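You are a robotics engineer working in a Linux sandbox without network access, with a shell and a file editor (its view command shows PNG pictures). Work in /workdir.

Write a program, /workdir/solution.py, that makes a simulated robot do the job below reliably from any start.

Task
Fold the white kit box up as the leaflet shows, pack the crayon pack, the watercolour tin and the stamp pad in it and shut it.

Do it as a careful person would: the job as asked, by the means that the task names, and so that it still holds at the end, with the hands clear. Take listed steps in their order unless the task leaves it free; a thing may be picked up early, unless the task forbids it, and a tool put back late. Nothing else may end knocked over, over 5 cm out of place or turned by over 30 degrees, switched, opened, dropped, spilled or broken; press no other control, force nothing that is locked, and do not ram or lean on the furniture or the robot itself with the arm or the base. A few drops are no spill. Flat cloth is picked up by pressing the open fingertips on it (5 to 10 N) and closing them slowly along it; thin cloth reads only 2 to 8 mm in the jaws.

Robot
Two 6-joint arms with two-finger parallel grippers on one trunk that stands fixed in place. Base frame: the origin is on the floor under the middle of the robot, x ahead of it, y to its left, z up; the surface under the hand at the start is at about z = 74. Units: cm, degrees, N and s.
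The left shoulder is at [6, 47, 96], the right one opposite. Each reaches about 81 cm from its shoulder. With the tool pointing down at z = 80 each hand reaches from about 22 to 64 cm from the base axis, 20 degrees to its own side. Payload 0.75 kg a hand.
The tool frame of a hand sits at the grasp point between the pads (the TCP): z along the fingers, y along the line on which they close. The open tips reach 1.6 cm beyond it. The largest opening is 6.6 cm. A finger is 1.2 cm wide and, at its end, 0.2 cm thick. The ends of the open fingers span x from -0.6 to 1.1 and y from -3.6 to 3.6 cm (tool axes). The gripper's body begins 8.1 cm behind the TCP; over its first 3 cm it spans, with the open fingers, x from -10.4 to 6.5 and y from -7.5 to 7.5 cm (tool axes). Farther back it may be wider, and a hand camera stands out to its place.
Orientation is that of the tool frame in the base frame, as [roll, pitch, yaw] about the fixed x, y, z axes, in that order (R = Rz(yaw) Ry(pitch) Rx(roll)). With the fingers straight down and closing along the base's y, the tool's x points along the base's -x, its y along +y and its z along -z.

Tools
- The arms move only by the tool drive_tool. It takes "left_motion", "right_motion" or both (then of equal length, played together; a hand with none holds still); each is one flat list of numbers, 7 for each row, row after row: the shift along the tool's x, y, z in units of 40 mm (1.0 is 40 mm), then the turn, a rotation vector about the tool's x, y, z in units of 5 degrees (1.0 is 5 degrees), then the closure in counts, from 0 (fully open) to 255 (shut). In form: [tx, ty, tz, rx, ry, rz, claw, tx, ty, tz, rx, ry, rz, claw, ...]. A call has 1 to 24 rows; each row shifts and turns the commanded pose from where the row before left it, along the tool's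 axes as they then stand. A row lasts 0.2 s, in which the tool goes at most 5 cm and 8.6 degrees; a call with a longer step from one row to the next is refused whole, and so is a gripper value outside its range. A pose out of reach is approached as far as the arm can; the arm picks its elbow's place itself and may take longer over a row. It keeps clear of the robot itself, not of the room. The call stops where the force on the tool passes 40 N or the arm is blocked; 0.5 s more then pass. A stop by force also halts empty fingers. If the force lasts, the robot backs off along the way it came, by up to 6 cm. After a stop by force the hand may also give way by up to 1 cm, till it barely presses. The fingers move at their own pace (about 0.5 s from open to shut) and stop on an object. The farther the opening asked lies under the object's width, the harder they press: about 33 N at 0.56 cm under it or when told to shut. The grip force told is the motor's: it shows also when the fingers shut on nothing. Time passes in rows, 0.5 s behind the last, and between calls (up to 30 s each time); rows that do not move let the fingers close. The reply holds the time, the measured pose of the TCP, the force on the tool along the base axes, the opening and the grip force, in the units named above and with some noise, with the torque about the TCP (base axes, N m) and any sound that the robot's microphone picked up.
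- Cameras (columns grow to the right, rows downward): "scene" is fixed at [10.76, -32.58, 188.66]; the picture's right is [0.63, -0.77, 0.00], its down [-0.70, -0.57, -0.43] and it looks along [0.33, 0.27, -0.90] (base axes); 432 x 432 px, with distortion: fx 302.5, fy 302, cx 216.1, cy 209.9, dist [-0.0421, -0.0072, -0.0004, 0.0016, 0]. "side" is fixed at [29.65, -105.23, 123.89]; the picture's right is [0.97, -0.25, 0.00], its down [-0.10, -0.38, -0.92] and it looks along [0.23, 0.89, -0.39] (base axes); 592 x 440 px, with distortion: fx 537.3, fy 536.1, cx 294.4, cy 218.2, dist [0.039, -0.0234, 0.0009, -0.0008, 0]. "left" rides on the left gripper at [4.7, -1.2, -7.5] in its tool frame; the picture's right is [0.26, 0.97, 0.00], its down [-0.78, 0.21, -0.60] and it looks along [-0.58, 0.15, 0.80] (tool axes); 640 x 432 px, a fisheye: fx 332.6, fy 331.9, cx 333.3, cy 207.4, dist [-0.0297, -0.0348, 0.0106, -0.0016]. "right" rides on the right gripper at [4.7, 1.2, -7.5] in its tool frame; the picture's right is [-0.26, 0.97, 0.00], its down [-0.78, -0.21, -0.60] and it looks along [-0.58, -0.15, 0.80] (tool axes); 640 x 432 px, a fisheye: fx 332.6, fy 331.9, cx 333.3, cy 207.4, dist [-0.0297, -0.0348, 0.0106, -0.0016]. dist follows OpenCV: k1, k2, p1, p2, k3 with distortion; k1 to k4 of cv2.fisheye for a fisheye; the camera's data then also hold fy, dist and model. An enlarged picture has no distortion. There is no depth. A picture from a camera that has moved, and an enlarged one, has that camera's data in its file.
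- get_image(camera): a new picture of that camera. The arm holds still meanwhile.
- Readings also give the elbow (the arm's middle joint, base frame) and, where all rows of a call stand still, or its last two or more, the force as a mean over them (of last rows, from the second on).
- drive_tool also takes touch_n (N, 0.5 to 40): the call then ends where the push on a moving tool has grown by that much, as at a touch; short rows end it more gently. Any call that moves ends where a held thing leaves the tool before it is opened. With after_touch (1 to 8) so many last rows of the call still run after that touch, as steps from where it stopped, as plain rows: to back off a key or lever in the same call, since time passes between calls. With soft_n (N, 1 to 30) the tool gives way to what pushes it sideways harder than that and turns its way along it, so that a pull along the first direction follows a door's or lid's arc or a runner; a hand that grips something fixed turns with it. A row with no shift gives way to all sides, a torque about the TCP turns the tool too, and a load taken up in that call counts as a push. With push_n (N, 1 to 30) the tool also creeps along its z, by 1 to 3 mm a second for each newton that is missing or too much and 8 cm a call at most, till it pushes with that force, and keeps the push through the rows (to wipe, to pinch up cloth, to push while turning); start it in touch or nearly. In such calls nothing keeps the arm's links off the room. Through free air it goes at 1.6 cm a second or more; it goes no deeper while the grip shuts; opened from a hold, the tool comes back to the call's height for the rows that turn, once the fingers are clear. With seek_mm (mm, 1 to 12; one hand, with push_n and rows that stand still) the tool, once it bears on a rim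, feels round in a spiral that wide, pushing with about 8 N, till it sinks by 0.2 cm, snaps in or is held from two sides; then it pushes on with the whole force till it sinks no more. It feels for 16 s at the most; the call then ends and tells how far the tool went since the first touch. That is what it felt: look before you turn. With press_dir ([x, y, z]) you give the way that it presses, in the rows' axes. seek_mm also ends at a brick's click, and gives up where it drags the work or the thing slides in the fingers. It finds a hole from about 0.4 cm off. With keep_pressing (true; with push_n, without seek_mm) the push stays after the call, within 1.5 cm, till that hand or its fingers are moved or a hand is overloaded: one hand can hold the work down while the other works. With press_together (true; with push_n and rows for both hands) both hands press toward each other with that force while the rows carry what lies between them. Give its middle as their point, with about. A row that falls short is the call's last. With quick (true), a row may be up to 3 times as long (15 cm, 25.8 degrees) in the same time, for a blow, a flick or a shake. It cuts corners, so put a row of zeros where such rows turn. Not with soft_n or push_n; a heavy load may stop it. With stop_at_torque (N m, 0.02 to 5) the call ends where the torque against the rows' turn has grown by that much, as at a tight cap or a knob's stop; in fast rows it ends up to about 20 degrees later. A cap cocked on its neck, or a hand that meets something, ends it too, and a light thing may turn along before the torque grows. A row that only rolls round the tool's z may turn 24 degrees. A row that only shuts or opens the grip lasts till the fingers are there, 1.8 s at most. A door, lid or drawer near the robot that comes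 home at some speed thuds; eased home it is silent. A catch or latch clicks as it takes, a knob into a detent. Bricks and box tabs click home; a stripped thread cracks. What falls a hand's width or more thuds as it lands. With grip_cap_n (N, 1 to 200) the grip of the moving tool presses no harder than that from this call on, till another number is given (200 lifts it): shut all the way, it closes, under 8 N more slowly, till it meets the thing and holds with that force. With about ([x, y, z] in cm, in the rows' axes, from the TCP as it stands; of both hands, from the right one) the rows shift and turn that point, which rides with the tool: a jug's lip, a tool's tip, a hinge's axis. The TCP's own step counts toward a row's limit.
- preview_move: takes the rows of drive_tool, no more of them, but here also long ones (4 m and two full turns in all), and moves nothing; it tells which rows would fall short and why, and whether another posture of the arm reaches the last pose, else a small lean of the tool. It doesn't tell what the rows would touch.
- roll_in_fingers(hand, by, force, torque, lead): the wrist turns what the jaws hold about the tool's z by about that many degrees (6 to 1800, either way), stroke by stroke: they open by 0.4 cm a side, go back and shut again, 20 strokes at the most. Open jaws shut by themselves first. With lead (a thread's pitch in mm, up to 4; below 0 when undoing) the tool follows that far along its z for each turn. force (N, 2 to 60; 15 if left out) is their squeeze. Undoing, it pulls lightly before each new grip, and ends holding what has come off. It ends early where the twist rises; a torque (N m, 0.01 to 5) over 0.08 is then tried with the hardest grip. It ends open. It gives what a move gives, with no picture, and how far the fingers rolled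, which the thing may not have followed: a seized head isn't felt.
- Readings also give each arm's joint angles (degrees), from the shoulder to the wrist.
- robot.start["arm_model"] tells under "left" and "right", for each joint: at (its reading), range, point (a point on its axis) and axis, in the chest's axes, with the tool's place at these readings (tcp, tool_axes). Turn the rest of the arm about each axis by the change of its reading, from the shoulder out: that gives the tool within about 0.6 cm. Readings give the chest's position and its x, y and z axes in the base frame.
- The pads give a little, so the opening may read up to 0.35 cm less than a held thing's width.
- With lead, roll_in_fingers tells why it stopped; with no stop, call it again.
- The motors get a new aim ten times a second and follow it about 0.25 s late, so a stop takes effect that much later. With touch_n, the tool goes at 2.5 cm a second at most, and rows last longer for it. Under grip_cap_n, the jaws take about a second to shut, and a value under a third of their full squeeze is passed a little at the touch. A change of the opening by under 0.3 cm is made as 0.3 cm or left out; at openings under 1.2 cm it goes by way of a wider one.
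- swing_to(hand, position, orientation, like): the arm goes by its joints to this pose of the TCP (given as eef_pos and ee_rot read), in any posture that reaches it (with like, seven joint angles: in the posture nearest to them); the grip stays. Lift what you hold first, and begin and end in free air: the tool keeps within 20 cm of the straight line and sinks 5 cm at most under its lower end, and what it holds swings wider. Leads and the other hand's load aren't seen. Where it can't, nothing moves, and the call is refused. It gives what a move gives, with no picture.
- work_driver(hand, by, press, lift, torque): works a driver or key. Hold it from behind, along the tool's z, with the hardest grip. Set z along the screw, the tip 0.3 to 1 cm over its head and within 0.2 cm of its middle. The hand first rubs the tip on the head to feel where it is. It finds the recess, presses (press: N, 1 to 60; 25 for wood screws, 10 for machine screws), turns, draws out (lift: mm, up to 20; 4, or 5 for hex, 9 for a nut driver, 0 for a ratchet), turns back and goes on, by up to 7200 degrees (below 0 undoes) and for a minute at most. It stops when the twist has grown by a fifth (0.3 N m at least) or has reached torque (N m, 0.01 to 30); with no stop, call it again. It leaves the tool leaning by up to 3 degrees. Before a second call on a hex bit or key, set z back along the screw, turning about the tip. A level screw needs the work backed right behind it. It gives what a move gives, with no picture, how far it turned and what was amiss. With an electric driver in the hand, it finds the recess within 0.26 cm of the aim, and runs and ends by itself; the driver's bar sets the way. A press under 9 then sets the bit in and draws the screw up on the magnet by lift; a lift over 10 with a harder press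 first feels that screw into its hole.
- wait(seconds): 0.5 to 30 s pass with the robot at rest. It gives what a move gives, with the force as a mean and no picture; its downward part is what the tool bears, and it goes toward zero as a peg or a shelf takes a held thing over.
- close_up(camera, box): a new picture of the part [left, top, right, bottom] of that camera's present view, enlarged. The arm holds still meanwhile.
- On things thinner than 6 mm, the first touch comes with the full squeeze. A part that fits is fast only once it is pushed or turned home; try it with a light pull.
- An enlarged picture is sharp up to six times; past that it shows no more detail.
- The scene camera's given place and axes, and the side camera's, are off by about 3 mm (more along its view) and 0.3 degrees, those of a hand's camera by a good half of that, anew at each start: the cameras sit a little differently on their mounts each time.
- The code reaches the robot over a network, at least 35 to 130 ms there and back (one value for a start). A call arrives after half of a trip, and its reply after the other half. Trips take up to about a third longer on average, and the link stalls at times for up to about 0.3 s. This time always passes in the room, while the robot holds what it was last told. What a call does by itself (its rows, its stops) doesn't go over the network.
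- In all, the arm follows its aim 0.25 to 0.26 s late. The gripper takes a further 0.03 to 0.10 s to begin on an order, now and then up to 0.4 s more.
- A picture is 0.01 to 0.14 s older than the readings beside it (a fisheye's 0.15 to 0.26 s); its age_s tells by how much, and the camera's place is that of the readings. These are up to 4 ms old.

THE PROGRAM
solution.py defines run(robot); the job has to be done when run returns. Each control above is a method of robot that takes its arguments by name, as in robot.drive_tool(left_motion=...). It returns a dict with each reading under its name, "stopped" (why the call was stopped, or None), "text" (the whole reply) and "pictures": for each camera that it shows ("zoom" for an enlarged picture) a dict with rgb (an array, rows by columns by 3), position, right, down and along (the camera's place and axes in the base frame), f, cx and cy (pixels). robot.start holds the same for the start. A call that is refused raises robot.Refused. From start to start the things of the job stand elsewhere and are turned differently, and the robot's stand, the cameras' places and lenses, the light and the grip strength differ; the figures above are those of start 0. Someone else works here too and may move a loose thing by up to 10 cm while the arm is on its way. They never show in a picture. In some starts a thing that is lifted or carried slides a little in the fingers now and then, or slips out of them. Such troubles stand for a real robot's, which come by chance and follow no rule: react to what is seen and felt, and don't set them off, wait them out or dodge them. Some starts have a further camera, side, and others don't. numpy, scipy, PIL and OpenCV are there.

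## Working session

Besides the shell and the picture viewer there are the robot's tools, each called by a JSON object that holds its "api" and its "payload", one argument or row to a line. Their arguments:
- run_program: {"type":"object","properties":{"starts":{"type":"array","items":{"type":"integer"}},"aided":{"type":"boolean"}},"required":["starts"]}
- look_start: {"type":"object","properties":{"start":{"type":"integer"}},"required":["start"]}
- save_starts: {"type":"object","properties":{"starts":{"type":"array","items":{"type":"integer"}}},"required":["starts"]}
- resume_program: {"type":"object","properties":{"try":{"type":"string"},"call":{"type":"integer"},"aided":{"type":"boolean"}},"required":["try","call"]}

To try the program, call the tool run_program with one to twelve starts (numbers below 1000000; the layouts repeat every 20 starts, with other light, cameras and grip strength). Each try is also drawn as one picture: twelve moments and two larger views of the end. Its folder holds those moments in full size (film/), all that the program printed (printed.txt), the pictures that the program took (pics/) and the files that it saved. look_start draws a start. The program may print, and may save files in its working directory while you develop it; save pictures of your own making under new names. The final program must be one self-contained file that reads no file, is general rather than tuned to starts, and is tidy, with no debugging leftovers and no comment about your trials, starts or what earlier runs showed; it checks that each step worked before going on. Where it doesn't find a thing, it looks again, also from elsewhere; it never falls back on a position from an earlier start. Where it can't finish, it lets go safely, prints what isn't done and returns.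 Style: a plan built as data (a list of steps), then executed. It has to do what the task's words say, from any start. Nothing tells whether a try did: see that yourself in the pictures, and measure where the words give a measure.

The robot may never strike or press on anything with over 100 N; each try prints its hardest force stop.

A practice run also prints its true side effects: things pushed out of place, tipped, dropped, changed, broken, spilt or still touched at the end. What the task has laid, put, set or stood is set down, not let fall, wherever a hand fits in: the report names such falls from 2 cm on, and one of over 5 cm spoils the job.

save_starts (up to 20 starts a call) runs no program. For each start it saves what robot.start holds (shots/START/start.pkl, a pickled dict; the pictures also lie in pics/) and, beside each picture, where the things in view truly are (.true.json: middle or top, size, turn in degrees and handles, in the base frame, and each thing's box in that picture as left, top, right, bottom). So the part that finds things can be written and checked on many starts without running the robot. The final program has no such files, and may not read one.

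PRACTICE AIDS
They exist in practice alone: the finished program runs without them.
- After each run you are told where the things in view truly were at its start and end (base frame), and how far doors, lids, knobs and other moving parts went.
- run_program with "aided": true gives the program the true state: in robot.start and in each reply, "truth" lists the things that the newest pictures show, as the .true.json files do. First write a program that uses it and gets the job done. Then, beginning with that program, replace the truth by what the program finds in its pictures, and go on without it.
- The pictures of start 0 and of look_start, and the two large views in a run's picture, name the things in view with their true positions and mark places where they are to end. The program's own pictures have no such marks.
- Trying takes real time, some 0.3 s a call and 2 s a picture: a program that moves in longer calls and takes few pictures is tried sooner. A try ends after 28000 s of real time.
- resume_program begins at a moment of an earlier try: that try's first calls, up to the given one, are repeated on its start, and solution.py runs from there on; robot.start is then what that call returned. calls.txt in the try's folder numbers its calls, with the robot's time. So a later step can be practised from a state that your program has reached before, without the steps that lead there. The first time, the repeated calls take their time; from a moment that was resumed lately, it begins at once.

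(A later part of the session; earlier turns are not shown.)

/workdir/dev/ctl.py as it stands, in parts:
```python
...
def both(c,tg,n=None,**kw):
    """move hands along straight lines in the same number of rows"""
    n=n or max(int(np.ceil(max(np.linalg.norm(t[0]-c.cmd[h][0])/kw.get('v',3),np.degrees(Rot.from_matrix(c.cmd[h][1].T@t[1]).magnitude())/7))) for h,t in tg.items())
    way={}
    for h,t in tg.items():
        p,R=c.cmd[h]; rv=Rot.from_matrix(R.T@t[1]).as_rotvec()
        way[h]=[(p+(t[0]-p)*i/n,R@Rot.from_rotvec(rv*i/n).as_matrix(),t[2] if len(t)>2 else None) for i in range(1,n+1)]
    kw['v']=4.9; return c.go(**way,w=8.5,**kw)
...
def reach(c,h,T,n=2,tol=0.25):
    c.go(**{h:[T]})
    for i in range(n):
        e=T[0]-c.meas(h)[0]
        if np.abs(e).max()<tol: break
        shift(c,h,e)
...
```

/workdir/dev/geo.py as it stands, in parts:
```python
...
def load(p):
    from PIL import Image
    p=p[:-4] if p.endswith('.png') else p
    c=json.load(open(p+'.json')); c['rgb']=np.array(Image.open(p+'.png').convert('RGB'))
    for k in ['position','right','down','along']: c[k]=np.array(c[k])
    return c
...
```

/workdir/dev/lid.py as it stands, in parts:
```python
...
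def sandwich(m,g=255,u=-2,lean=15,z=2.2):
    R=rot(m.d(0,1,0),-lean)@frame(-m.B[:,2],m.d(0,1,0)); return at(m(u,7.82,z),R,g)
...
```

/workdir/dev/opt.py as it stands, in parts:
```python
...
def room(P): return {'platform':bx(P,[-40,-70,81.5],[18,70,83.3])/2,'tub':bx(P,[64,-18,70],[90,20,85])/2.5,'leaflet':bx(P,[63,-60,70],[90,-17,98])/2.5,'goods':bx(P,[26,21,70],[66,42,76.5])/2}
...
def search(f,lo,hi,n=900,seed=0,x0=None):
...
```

```bash
mkdir -p /workdir/src && cd /workdir
cat > src/a_geometry.py <<'E'
"""Fold the kit box, pack the three goods in it and shut it.

Lengths are in cm, angles in degrees, forces in N. The file holds, in this order: the geometry
of the robot and of the box, the vision, the arm control, the steps and the plan.
"""
import itertools
import re
from collections import namedtuple
from functools import lru_cache

import cv2
import numpy as np
from scipy.spatial import ConvexHull
from scipy.spatial.transform import Rotation


class Setback(Exception):
    """A step did not go as planned; the hands let go and it is tried afresh."""


# ---------------------------------------------------------------- basic geometry

X, Y, Z = np.eye(3)
TABLE = 74.0
LEFT, RIGHT = HANDS = ("left", "right")


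def unit(vector):
    return np.asarray(vector, float) / np.linalg.norm(vector)


def from_rotvec(radians):
    return cv2.Rodrigues(np.asarray(radians, float))[0]


def to_rotvec(matrix):
    return Rotation.from_matrix(matrix).as_rotvec()


def rot(axis, degrees):
    return from_rotvec(unit(axis) * np.radians(degrees))


def wrap(degrees):
    return (degrees + 180) % 360 - 180


def angle_between(first, second):
    return np.degrees(np.linalg.norm(to_rotvec(first.T @ second)))


def corners(xs, ys, zs):
    return np.array(list(itertools.product(xs, ys, zs)), float)


def along(start, end, spacing):
    """Points from start to end, both included, at most `spacing` apart."""
    return np.linspace(start, end, int(np.linalg.norm(np.subtract(end, start)) / spacing) + 2)


# ---------------------------------------------------------------- the robot

OPEN = 6.6
TIP = np.array([0.3, 0.0, 1.6])
SHOULDER = {LEFT: np.array([6.0, 47.0, 96.0]), RIGHT: np.array([6.0, -47.0, 96.0])}
MIRROR = {LEFT: -1, RIGHT: 1}
UPPER_ARM, ELBOW_BEND, FOREARM, HAND = 30.594, 11.31, 30.0, 20.0
JOINT_MIN = np.array([-175, -104, 2, -175, -105, -175])
JOINT_MAX = np.array([175, 70, 178, 175, 126, 175])
FINGER = np.vstack([corners([-0.2, 0.85], [0, 0.2], [1.6]), corners([-2.6, 1.9], [0, 1.9], [-3.2]),
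                    corners([3.1], [0.4, 2.7], [-5.0, -6.5]), corners([-3.7], [0, 2.7], [-6.5, -8.2]),
                    corners([1.5], [0, 2.7], [-8.2])])


class Pose(namedtuple("Pose", "p R opening")):
    """Place and axes of a tool, and the opening of its jaws."""

    @property
    def tip(self):
        return self.p + self.R @ TIP

    def shifted(self, by):
        return self._replace(p=self.p + by)

    def backed(self, distance):
        return self.shifted(-distance * self.R[:, 2])

    def opened(self, opening):
        return self._replace(opening=opening)

    def toward(self, other, share):
        turn = from_rotvec(to_rotvec(self.R.T @ other.R) * share)
        return Pose(self.p + (other.p - self.p) * share, self.R @ turn,
                    self.opening + (other.opening - self.opening) * share)


def tool_at(point, axes, opening=0.0, spot=TIP):
    """The pose that puts a spot of the tool, by default the fingertips' middle, at a point."""
    return Pose(np.asarray(point, float) - axes @ spot, axes, opening)


def tool_axes(pointing, closing):
    z = unit(pointing)
    y = unit(closing - z * (closing @ z))
    return np.column_stack([np.cross(y, z), y, z])


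def aim(heading, dip, roll=0):
    """Axes of a tool pointing `dip` below a heading; at roll 0 its jaws close level."""
    return rot(Z, heading) @ rot(Y, 90 + dip) @ rot(Z, roll)


def forward(hand, q):
    """TCP, tool axes, wrist and elbow at the six joint angles q."""
    sign = MIRROR[hand]
    waist = rot(Z, sign * q[0])
    elbow = SHOULDER[hand] + waist @ rot(Y, q[1] + ELBOW_BEND)[:, 2] * UPPER_ARM
    forearm = waist @ rot(Y, q[1] + q[2])
    wrist = elbow + forearm[:, 2] * FOREARM
    axes = forearm @ rot(Z, sign * q[3]) @ rot(Y, q[4]) @ rot(Z, sign * q[5])
    return wrist + axes[:, 2] * HAND, axes, wrist, elbow


def postures(hand, pose):
    """The two sets of joint angles that give a pose (none beyond reach), limits not heeded."""
    sign = MIRROR[hand]
    wrist = pose.p - pose.R[:, 2] * HAND - SHOULDER[hand]
    cosine = (wrist @ wrist - UPPER_ARM ** 2 - FOREARM ** 2) / (2 * UPPER_ARM * FOREARM)
    if cosine > 1:
        return []
    bend = np.arccos(cosine)
    lean = (np.arctan2(np.hypot(wrist[0], wrist[1]), wrist[2])
            - np.arctan2(FOREARM * np.sin(bend), UPPER_ARM + FOREARM * np.cos(bend)))
    heading, lean, bend = np.degrees([np.arctan2(wrist[1], wrist[0]), lean, bend])
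    m = (rot(Z, heading) @ rot(Y, lean + bend)).T @ pose.R
    roll, pitch, spin = np.degrees([np.arctan2(m[1, 2], m[0, 2]), np.arccos(np.clip(m[2, 2], -1, 1)),
                                    np.arctan2(m[2, 1], -m[2, 0])])
    arm = [sign * heading, lean - ELBOW_BEND, bend + ELBOW_BEND]
    return [np.array(arm + [sign * roll, pitch, sign * spin]),
            np.array(arm + [wrap(sign * roll + 180), -pitch, wrap(sign * spin + 180)])]


def follow(hand, way, q):
    """Joint angles along a way that is begun near q, or None where it is out of reach."""
    track = []
    for pose in way:
        choices = [q + wrap(choice - q) for choice in postures(hand, pose) if choice[4] * q[4] > 0]
        if not choices:
            return None
        q = choices[0]
        track.append(q)
    return np.array(track)


def jacobian(hand, q):
    """Metres that the TCP goes for each radian of each joint."""
    here = forward(hand, q)[0]
    return np.column_stack([forward(hand, q + step)[0] - here for step in np.eye(6) * 0.01]) / np.radians(1)


Solid = namedtuple("Solid", "planes points")


def solid(vertices):
    hull = ConvexHull(vertices)
    edges = {tuple(sorted(pair)) for face in hull.simplices for pair in itertools.combinations(face, 2)}
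    points = np.vstack([along(vertices[a], vertices[b], 1.2) for a, b in edges])
    return Solid(np.unique(hull.equations.round(4), axis=0), np.unique(points.round(1), axis=0))


@lru_cache(maxsize=None)
def hand_solids(hand, opening):
    """Convex parts of a hand in its tool frame: the two fingers, then the body and the cameras."""
    finger = FINGER + [0, opening / 2, 0]
    camera = 1.2 * MIRROR[hand]
    return [solid(part) for part in (
        finger, finger * [1, -1, 1],
        corners([-3.2, 1.6], [-7.5, 7.5], [-7.2, -10.6]),
        corners([-3.2, 3.2], [-3.0, 3.0], [-10.6, -23.0]),
        corners([-11.2, -6.3], [-2.2, 2.2], [-9.8, -14.0]),
        corners([3.9, 6.4], [camera - 1.1, camera + 1.1], [-7.2, -9.6]))]


WHOLE_HAND, BODY_ONLY = slice(None), slice(2, None)


def hand_points(hand, pose, parts=WHOLE_HAND):
    solids = hand_solids(hand, round(pose.opening * 4) / 4)[parts]
    return np.vstack([part.points for part in solids]) @ pose.R.T + pose.p


def hand_gap(hand, pose, points, parts=WHOLE_HAND):
    """About how far the nearest of some points is from a hand; negative inside it."""
    local = (points - pose.p) @ pose.R
    return min((local @ part.planes[:, :3].T + part.planes[:, 3]).max(1).min()
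               for part in hand_solids(hand, round(pose.opening * 4) / 4)[parts])


def forearm_points(hand, pose):
    choices = postures(hand, pose)
    return along(*forward(hand, choices[0])[2:], 3.0) if choices else pose.p[None]


def arms_gap(poses):
    """Room between the two arms."""
    gaps = []
    for hand, other in (HANDS, HANDS[::-1]):
        gaps.append(hand_gap(hand, poses[hand], hand_points(other, poses[other])))
        gaps.append(hand_gap(hand, poses[hand], forearm_points(other, poses[other])) - 3.0)
    return min(gaps)


# Lower and upper corners of the space that hands and box stay out of: the robot's stand, and
# the back and the left end of the table, where other things are kept.
STAND = ([-40, -70, 81.5], [18, 70, 83.3])
BACK_OF_TABLE = [([64, -18, 70], [95, 22, 85]), ([64, -60, 70], [95, -17, 98])]
LEFT_END = ([26, 21, 70], [66, 45, 76.6])
KEEP_OUT = [STAND, *BACK_OF_TABLE, LEFT_END]


def room_gap(points, zones=KEEP_OUT):
    return min(np.maximum(low - points, points - high).max(1).min() for low, high in zones)
E
cat > src/b_box.py <<'E'


# ---------------------------------------------------------------- the box
# The flat blank has axes u and v: the base lies at the origin, the front wall toward +v, the lid
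# toward -v, the "near" side toward -u. Every other panel hangs on its parent by a crease.

CARD = 0.27
Panel = namedtuple("Panel", "parent pivot axis outline")


def mirrored(half):
    return half + [(-u, v) for u, v in half[::-1]]


def blank_panels():
    panels = {
        "base": Panel(None, (0, 0), (1, 0), mirrored([(9.4, -8.15), (9.4, 8.15)])),
        "front": Panel("base", (0, 8.15), (1, 0), mirrored([(9.4, 8.15), (9.4, 13.46)])),
        "top": Panel("front", (0, 13.46), (1, 0), mirrored([(9.1, 13.46), (9.1, 14.12)])),
        "inner": Panel("top", (0, 14.12), (1, 0), mirrored([(9.1, 14.12), (8.9, 19.1)])),
        "back": Panel("base", (0, -8.15), (-1, 0), mirrored([(9.3, -8.15), (9.3, -13.47)])),
        "lid": Panel("back", (0, -13.47), (-1, 0), mirrored([(8.95, -13.47), (8.95, -28.75)])),
        "flap": Panel("lid", (0, -28.75), (-1, 0), mirrored([(8.6, -28.75), (7.3, -33.4)]))}
    side = [(9.4, -7.85), (14.72, -7.85), (14.72, 7.85), (9.4, 7.85)]
    ear = [(9.65, 7.82), (14.6, 7.82), (14.6, 11.7), (13.5, 13.7), (9.65, 13.7)]
    wing = [(8.95, -14.1), (11.6, -15.6), (13.55, -19.0), (13.55, -26.5), (8.95, -28.1)]
    for name, s in (("near", -1), ("far", 1)):
        panels[name] = Panel("base", (9.4 * s, 0), (0, -s), [(u * s, v) for u, v in side])
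        for end, t in (("front", 1), ("back", -1)):
            panels[f"{name} {end} ear"] = Panel(name, (0, 7.82 * t), (t, 0), [(u * s, v * t) for u, v in ear])
        panels[f"{name} wing"] = Panel("lid", (8.95 * s, 0), (0, -s), [(u * s, v) for u, v in wing])
    return panels


PANELS = blank_panels()
CREASES = list(PANELS)[1:]
EARS = [name for name in PANELS if name.endswith("ear")]
WINGS = ["near wing", "far wing"]


def side_of(panel):
    return -1 if panel.startswith("near") else 1


def spread_over(outline):
    """Points on the border and over the face of a flat outline."""
    ring = np.array(outline, np.float32)
    points = [p for a, b in zip(ring, np.roll(ring, -1, 0)) for p in along(a, b, 1.0)[:-1]]
    grid = itertools.product(*(np.arange(low + 0.9, high, 1.8) for low, high in zip(ring.min(0), ring.max(0))))
    points += [p for p in grid if cv2.pointPolygonTest(ring, (float(p[0]), float(p[1])), False) > 0]
    return np.array([(u, v, 0.0) for u, v in points])


PANEL_POINTS = {name: spread_over(panel.outline) for name, panel in PANELS.items()}


class Box:
    """A state of the box: middle and axes of its base, and the angle of every crease."""

    def __init__(self, middle, axes, angles=None):
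        self.middle, self.axes = np.array(middle, float), axes
        self.angles = {**dict.fromkeys(CREASES, 0.0), **(angles or {})}
        self.frames = {"base": (axes, self.middle)}

    def __call__(self, u, v, z=0.0):
        return self.point("base", u, v, z)

    @property
    def heading(self):
        return np.degrees(np.arctan2(self.axes[1, 0], self.axes[0, 0]))

    @property
    def place(self):
        return self.middle[0], self.middle[1], self.heading

    def frame(self, name):
        """Axes and origin that take flat coordinates on a panel into the room."""
        if name not in self.frames:
            panel = PANELS[name]
            axes, origin = self.frame(panel.parent)
            turn, pivot = rot([*panel.axis, 0], self.angles[name]), np.array([*panel.pivot, 0.0])
            self.frames[name] = axes @ turn, origin + axes @ (pivot - turn @ pivot)
        return self.frames[name]

    def point(self, name, u, v, z=0.0):
        axes, origin = self.frame(name)
        return origin + axes @ [u, v, z]

    def local(self, point, name="base"):
        axes, origin = self.frame(name)
        return (point - origin) @ axes

    def direction(self, u, v, z=0.0):
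        return self.axes @ [u, v, z]

    def points(self, names=PANELS):
        return np.vstack([PANEL_POINTS[name] @ self.frame(name)[0].T + self.frame(name)[1] for name in names])

    def folded(self, angles=None, **more):
        return Box(self.middle, self.axes, {**self.angles, **(angles or {}), **more})

    def placed(self, x, y, heading, lift=0.0):
        return Box([x, y, TABLE + CARD / 2 + lift], rot(Z, heading), self.angles)

    def turned(self, axis, degrees, about):
        turn = rot(axis, degrees)
        return Box(about + turn @ (self.middle - about), turn @ self.axes, self.angles)

    def toward(self, other, share):
        turn = from_rotvec(to_rotvec(other.axes @ self.axes.T) * share)
        return Box(self.middle + (other.middle - self.middle) * share, turn @ self.axes,
                   {name: angle + (other.angles[name] - angle) * share for name, angle in self.angles.items()})

    def until(self, other, count):
        """The states that lead from this one to another."""
        return [self.toward(other, (i + 1) / count) for i in range(count)]


FLAT = Box([0, 0, TABLE + CARD / 2], np.eye(3))
E
cat > src/d_arms.py <<'E'


# ---------------------------------------------------------------- the arms

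STIFFNESS = np.array([0.75, 4.0, 4.2, 2.0, 3.0, 2.0])  # N m for each degree that a joint trails
PARKED = {LEFT: tool_at([31, 31, 95], aim(-35, 72), 4.0), RIGHT: tool_at([30, -33, 97], aim(30, 72), 4.0)}


def other_hand(hand):
    return LEFT if hand == RIGHT else RIGHT


def play_limits(q):
    """How far each joint's aim must lead, moving backward and forward, to overcome its friction."""
    shoulder = np.interp(q[1], [-10, 20, 60], [1.65, 2.35, 2.7])
    return np.array([-0.18, -shoulder, -0.85, -0.2, -0.3, -0.2]), np.array([0.22, 0.0, 0.0, 0.2, 0.2, 0.2])


def track_ease(track):
    """How well a track of joint angles keeps off the limits and the singular postures; 1 is ample."""
    if track is None:
        return -9.0
    return min(np.minimum(track - JOINT_MIN, JOINT_MAX - track).min() / 10, (np.abs(track[:, 4]).min() - 4) / 18,
               (track[:, 2].min() - ELBOW_BEND - 8) / 15)


def best_posture(hand, way):
    """The ease of a way and the joint angles at its start from which it is easiest."""
    options = [(min(track_ease(follow(hand, way, q)), 1.3) - 0.25 * (q[4] < 0), q) for q in postures(hand, way[0])]
    return max(options, key=lambda option: option[0], default=(-9.0, None))


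def way_ease(hand, way, boxes=(), zones=KEEP_OUT):
    """How comfortable a way is, given the box's state at each of its poses; 1 is ample, 0 too tight."""
    ease = best_posture(hand, way)[0]
    if ease > -1:
        ease = min(ease, *(room_gap(hand_points(hand, pose), zones) / 1.5 for pose in way),
                   *(hand_points(hand, pose, BODY_ONLY)[:, 2].min() - TABLE for pose in way),
                   *(hand_gap(hand, pose, box.points(), BODY_ONLY) for pose, box in zip(way, boxes)))
    return ease


class Arm:
    """What is asked of one arm, and what has been sent to get it there."""

    def __init__(self, hand):
        self.hand = hand
        self.q = np.zeros(6)       # the joint readings that are wanted
        self.opening = OPEN
        self.error = np.zeros(6)   # true joint angles less their readings, as its camera tells
        self.force = np.zeros(3)   # the force that the tool is to press with
        self.strain = np.zeros(6)  # the wanted angles plus the deflection that gives this force
        self.play = np.zeros(6)
        self.sent = None

    @property
    def pose(self):
        return Pose(*forward(self.hand, self.q + self.error)[:2], self.opening)

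    def row(self, q, opening):
        """The row of drive_tool that brings the readings to q in spite of friction and load."""
        strain = q + jacobian(self.hand, q).T @ self.force / STIFFNESS if self.force.any() else q
        self.play = np.clip(self.play + 5 * (strain - self.strain), *play_limits(q))
        self.q, self.opening, self.strain = q, opening, strain
        place, axes = forward(self.hand, strain + self.play)[:2]
        shift, turn = self.sent.R.T @ (place - self.sent.p), to_rotvec(self.sent.R.T @ axes)
        share = min(1.0, 4.9 / (np.linalg.norm(shift) + 1e-9), np.radians(8.5) / (np.linalg.norm(turn) + 1e-9))
        self.sent = self.sent.toward(Pose(place, axes, opening), share)
        return [*(shift * share / 4), *(np.degrees(turn) * share / 5), 255 * (1 - np.clip(opening / OPEN, 0, 1))]


class Arms:
    """Moves the hands through true poses and keeps the robot's latest readings."""

    def __init__(self, robot):
        self.robot, self.readings = robot, robot.start
        self.arm = {hand: Arm(hand) for hand in HANDS}
        self.clicks = 0
        for hand in HANDS:
            self.arm[hand].opening = self.width(hand)
            self.accept_readings(hand)

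    def call(self, tool, **arguments):
        try:
            self.readings = getattr(self.robot, tool)(**arguments)
        except self.robot.Refused as refusal:
            raise Setback(f"{tool} was refused: {refusal}") from refusal
        self.clicks += str(self.readings.get("heard")).count("click")
        return self.readings

    def pose(self, hand):
        return self.arm[hand].pose

    def width(self, hand):
        return self.readings[f"{hand}_width"]

    def read_pose(self, hand):
        axes = Rotation.from_euler("xyz", self.readings[f"{hand}_ee_rot"], degrees=True).as_matrix()
        return Pose(np.array(self.readings[f"{hand}_eef_pos"]), axes, self.width(hand))

    def read_joints(self, hand):
        q = np.delete(self.readings[f"{hand}_joint angles"], 2)
        exact = follow(hand, [self.read_pose(hand)], q) if abs(q[4]) > 8 else None
        return q if exact is None else exact[0]

    def reached(self, hand):
        """The true pose that the readings stand for."""
        return Pose(*forward(hand, self.read_joints(hand) + self.arm[hand].error)[:2], self.width(hand))

    def accept_readings(self, hand):
        """Go on from where the arm is, as the robot does after a stop."""
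        arm = self.arm[hand]
        arm.q = arm.strain = self.read_joints(hand)
        arm.sent, arm.play, arm.force = self.read_pose(hand), np.zeros(6), np.zeros(3)

    def play(self, tracks, **options):
        """Send tracks of (joint readings, opening) to one arm or, in step, to both."""
        while any(tracks.values()):
            rows = {f"{hand}_motion": [float(x) for q, opening in track[:24] for x in self.arm[hand].row(q, opening)]
                    for hand, track in tracks.items()}
            reply = self.call("drive_tool", **rows, **options)
            stopped, done = reply["stopped"] or "", 24
            if "held thing left" in stopped:
                # A springy panel gives this report too, so the steps judge by the jaws' width.
                row = re.search(r"row (\d+)", stopped)
                count = len(next(iter(tracks.values())))
                done = min(int(row.group(1)) - 1 if row else 23, count - 1)
                for hand, arm in self.arm.items():
                    arm.sent = self.read_pose(hand)
                    tracks.setdefault(hand, [(arm.q, arm.opening)] * count)
            elif stopped:
                for hand in HANDS:
                    self.accept_readings(hand)
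                raise Setback(stopped.split("(the readings")[0])
            elif any(float(cm) > 1.5 for cm in re.findall(r"short by ([\d.]+) cm", reply["text"])):
                for hand in tracks:
                    self.accept_readings(hand)
                raise Setback("a pose is out of reach")
            tracks = {hand: track[done:] for hand, track in tracks.items()}

    def move(self, ways, pace=2.8, **options):
        """Take one hand, or both in step, through lists of poses, `pace` cm in each row."""
        tracks = {hand: [] for hand in ways}
        last = {hand: self.pose(hand) for hand in ways}
        joints = {hand: self.arm[hand].q + self.arm[hand].error for hand in ways}
        for goals in zip(*ways.values()):
            goals = dict(zip(ways, goals))
            length = max(max(np.linalg.norm(goal.p - last[hand].p) / pace,
                             angle_between(last[hand].R, goal.R) / min(6.0, 3 * pace)) for hand, goal in goals.items())
            count = max(1, int(np.ceil(length - 1e-3)))
            for count in (count, 2 * count, 4 * count):
                legs = {hand: [last[hand].toward(goal, (i + 1) / count) for i in range(count)]
                        for hand, goal in goals.items()}
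                angles = {hand: follow(hand, leg, joints[hand]) for hand, leg in legs.items()}
                if any(q is None or (q < JOINT_MIN).any() or (q > JOINT_MAX).any() for q in angles.values()):
                    raise Setback("a way is beyond the arm's joints")
                if max(np.abs(np.diff([joints[hand], *q], axis=0)).max() for hand, q in angles.items()) < 18:
                    break
            for hand, leg in legs.items():
                tracks[hand] += [(q - self.arm[hand].error, pose.opening) for q, pose in zip(angles[hand], leg)]
                last[hand], joints[hand] = leg[-1], angles[hand][-1]
        self.play(tracks, **options)

    def go(self, hand, *way, **options):
        self.move({hand: way}, **options)

    def settle(self, goals):
        """Bring free hands to their poses, and make good what the readings show to be missing."""
        self.move({hand: [goal] for hand, goal in goals.items()}, pace=2.0)
        missing = {hand: goal.tip - self.reached(hand).tip for hand, goal in goals.items()}
        if max(np.linalg.norm(miss) for miss in missing.values()) > 0.25:
            self.move({hand: [goals[hand].shifted(np.clip(miss, -1, 1))] for hand, miss in missing.items()})

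    def jaws(self, hands, opening, **options):
        self.play({hand: [(self.arm[hand].q, opening)] * 2 for hand in hands}, **options)

    def wait(self, seconds):
        self.call("wait", seconds=seconds)

    def bear(self, forces):
        """Press down with these forces from the height at which the tools now stand."""
        ways = {}
        for hand, force in forces.items():
            self.arm[hand].force = -Z * force
            ways[hand] = [self.pose(hand).shifted(Z * (self.reached(hand).tip - self.pose(hand).tip)[2])]
        self.move(ways)

    def press(self, goals, force):
        """Land with the fingertips at the goals and keep pressing down there."""
        self.move({hand: [goal.shifted(Z * 1.5)] for hand, goal in goals.items()})
        self.move({hand: [goal] for hand, goal in goals.items()}, pace=0.8)
        for _ in range(4):
            before = [self.reached(hand).tip[2] for hand in goals]
            self.bear(dict.fromkeys(goals, force))
            if max(height - self.reached(hand).tip[2] for hand, height in zip(goals, before)) < 0.15:
                break

    def lift(self, hands, height):
        """Stop pressing and rise straight up."""
        for hand in hands:
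            self.arm[hand].force = np.zeros(3)
        self.move({hand: [self.reached(hand).opened(self.arm[hand].opening).shifted(Z * up) for up in (0.2, height)]
                   for hand in hands}, pace=2.0)

    def swing(self, hand, q):
        """Go to the joint readings q by swing_to, which also fixes the commanded pose outright."""
        arm = self.arm[hand]
        place, axes = forward(hand, q)[:2]
        reply = self.call("swing_to", hand=hand, position=place.tolist(), like=np.insert(q, 2, 0).tolist(),
                          orientation=Rotation.from_matrix(axes).as_euler("xyz", degrees=True).tolist())
        self.accept_readings(hand)
        if reply["stopped"]:
            raise Setback(reply["stopped"])
        arm.sent, arm.play = Pose(place, axes, arm.opening), np.clip(q - arm.q, *play_limits(q))

    def free_gap(self, hand, pose, cloud):
        """Room round a travelling hand: to the table, the keep-out zones, the box and the other arm."""
        points = hand_points(hand, pose)
        return min(room_gap(points), points[:, 2].min() - TABLE, hand_gap(hand, pose, cloud),
                   arms_gap({hand: pose, other_hand(hand): self.pose(other_hand(hand))}) - 1.5)

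    def travel(self, hand, goal, box, q=None):
        """Go through free air to a pose, by the joints, over the box if need be."""
        arm, cloud = self.arm[hand], box.points()
        start = arm.q + arm.error
        q = best_posture(hand, [goal])[1] if q is None else q
        if q is None:
            raise Setback("a pose is out of reach")
        if start[4] * q[4] < 0:
            high = PARKED[hand].shifted(Z * 8)
            before, after = postures(hand, high)[::1 if start[4] > 0 else -1]
            before, after = (np.clip(joints, JOINT_MIN + 40, JOINT_MAX - 40) for joints in (before, after))
            self.travel(hand, Pose(*forward(hand, before)[:2], goal.opening), box, before)
            self.swing(hand, after)
            start = arm.q + arm.error
        here = arm.pose
        needed = min(2.5, *(self.free_gap(hand, pose.opened(goal.opening), cloud) - 0.3 for pose in (here, goal)))
        best = (-99, None)
        for rise, back in ((0, 0), (5, 0), (5, 4), (10, 0), (10, 4), (16, 0), (16, 4), (24, 0)):
            top = max(here.p[2], goal.p[2]) + rise
            vias = [follow(hand, [pose.backed(back).shifted(Z * min(top - pose.p[2], rise + 8))], joints)
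                    for pose, joints in ((here, start), (goal, q))] if rise else []
            stops = [start, *(via[0] for via in vias if track_ease(via) > 0), q]
            track = np.vstack([np.linspace(a, b, 2 + int(max(
                np.abs(b - a).sum() / 11, np.abs(b - a).max() / 5.5,
                np.linalg.norm(forward(hand, a)[0] - forward(hand, b)[0]) / 2.6)))[1:] for a, b in zip(stops, stops[1:])])
            gap = min(self.free_gap(hand, Pose(*forward(hand, joints)[:2], goal.opening), cloud) for joints in track[::2])
            best = max(best, (gap, track), key=lambda option: option[0])
            if gap >= needed:
                break
        if best[0] < min(needed, 0.0) - 0.5:
            raise Setback(f"no free way for the {hand} hand")
        self.play({hand: [(joints - arm.error, goal.opening) for joints in best[1]]})

    def park(self, hand, box):
        if np.linalg.norm(self.pose(hand).p - PARKED[hand].p) > 3 or angle_between(self.pose(hand).R, PARKED[hand].R) > 20:
            self.travel(hand, PARKED[hand], box)
            self.swing(hand, self.arm[hand].q)
E
```

```text
(no output)
```

```bash
cd /workdir; ls; ls src dev; wc -l src/* dev/*
```

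```text
dev
m.sh
o.sh
pics
runs
shots
solution.py
src
start0
tmp
v.sh
dev:
__pycache__
box.py
chain.py
ctl.py
dry.py
fitk.py
geo.py
lib0.py
lid.py
mont.py
opt.py
rect.py
scan.py
steps.py

src:
a_geometry.py
b_box.py
d_arms.py
    222 src/a_geometry.py
    119 src/b_box.py
    258 src/d_arms.py
      0 dev/__pycache__
     82 dev/box.py
     41 dev/chain.py
    266 dev/ctl.py
     33 dev/dry.py
     23 dev/fitk.py
     75 dev/geo.py
     21 dev/lib0.py
     51 dev/lid.py
     15 dev/mont.py
     53 dev/opt.py
     14 dev/rect.py
     39 dev/scan.py
    131 dev/steps.py
   1443 total
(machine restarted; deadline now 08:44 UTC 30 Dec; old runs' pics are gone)
Run 064: Nw pinch-fold 117 -> 66; nutcracker 152 -> rest only 69 (!).
Run 065: after restart the open-loop replay DIVERGED (no latch); old resume points useless. Replay of 350 calls took 15 min real.
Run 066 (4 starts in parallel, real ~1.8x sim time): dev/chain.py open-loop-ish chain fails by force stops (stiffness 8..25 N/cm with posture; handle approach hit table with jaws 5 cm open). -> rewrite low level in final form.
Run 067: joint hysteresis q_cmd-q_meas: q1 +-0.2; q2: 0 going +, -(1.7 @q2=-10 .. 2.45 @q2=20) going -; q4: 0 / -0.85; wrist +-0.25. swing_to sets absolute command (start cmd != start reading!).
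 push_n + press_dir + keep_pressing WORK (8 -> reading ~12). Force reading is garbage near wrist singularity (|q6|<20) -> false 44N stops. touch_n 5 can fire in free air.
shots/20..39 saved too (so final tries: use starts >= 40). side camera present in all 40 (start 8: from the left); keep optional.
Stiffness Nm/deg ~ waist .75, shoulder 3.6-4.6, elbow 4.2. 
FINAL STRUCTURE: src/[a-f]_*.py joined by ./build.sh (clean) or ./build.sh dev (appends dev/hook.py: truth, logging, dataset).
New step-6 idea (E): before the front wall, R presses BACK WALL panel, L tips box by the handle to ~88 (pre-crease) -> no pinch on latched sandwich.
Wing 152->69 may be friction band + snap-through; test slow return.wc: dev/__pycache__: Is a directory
```

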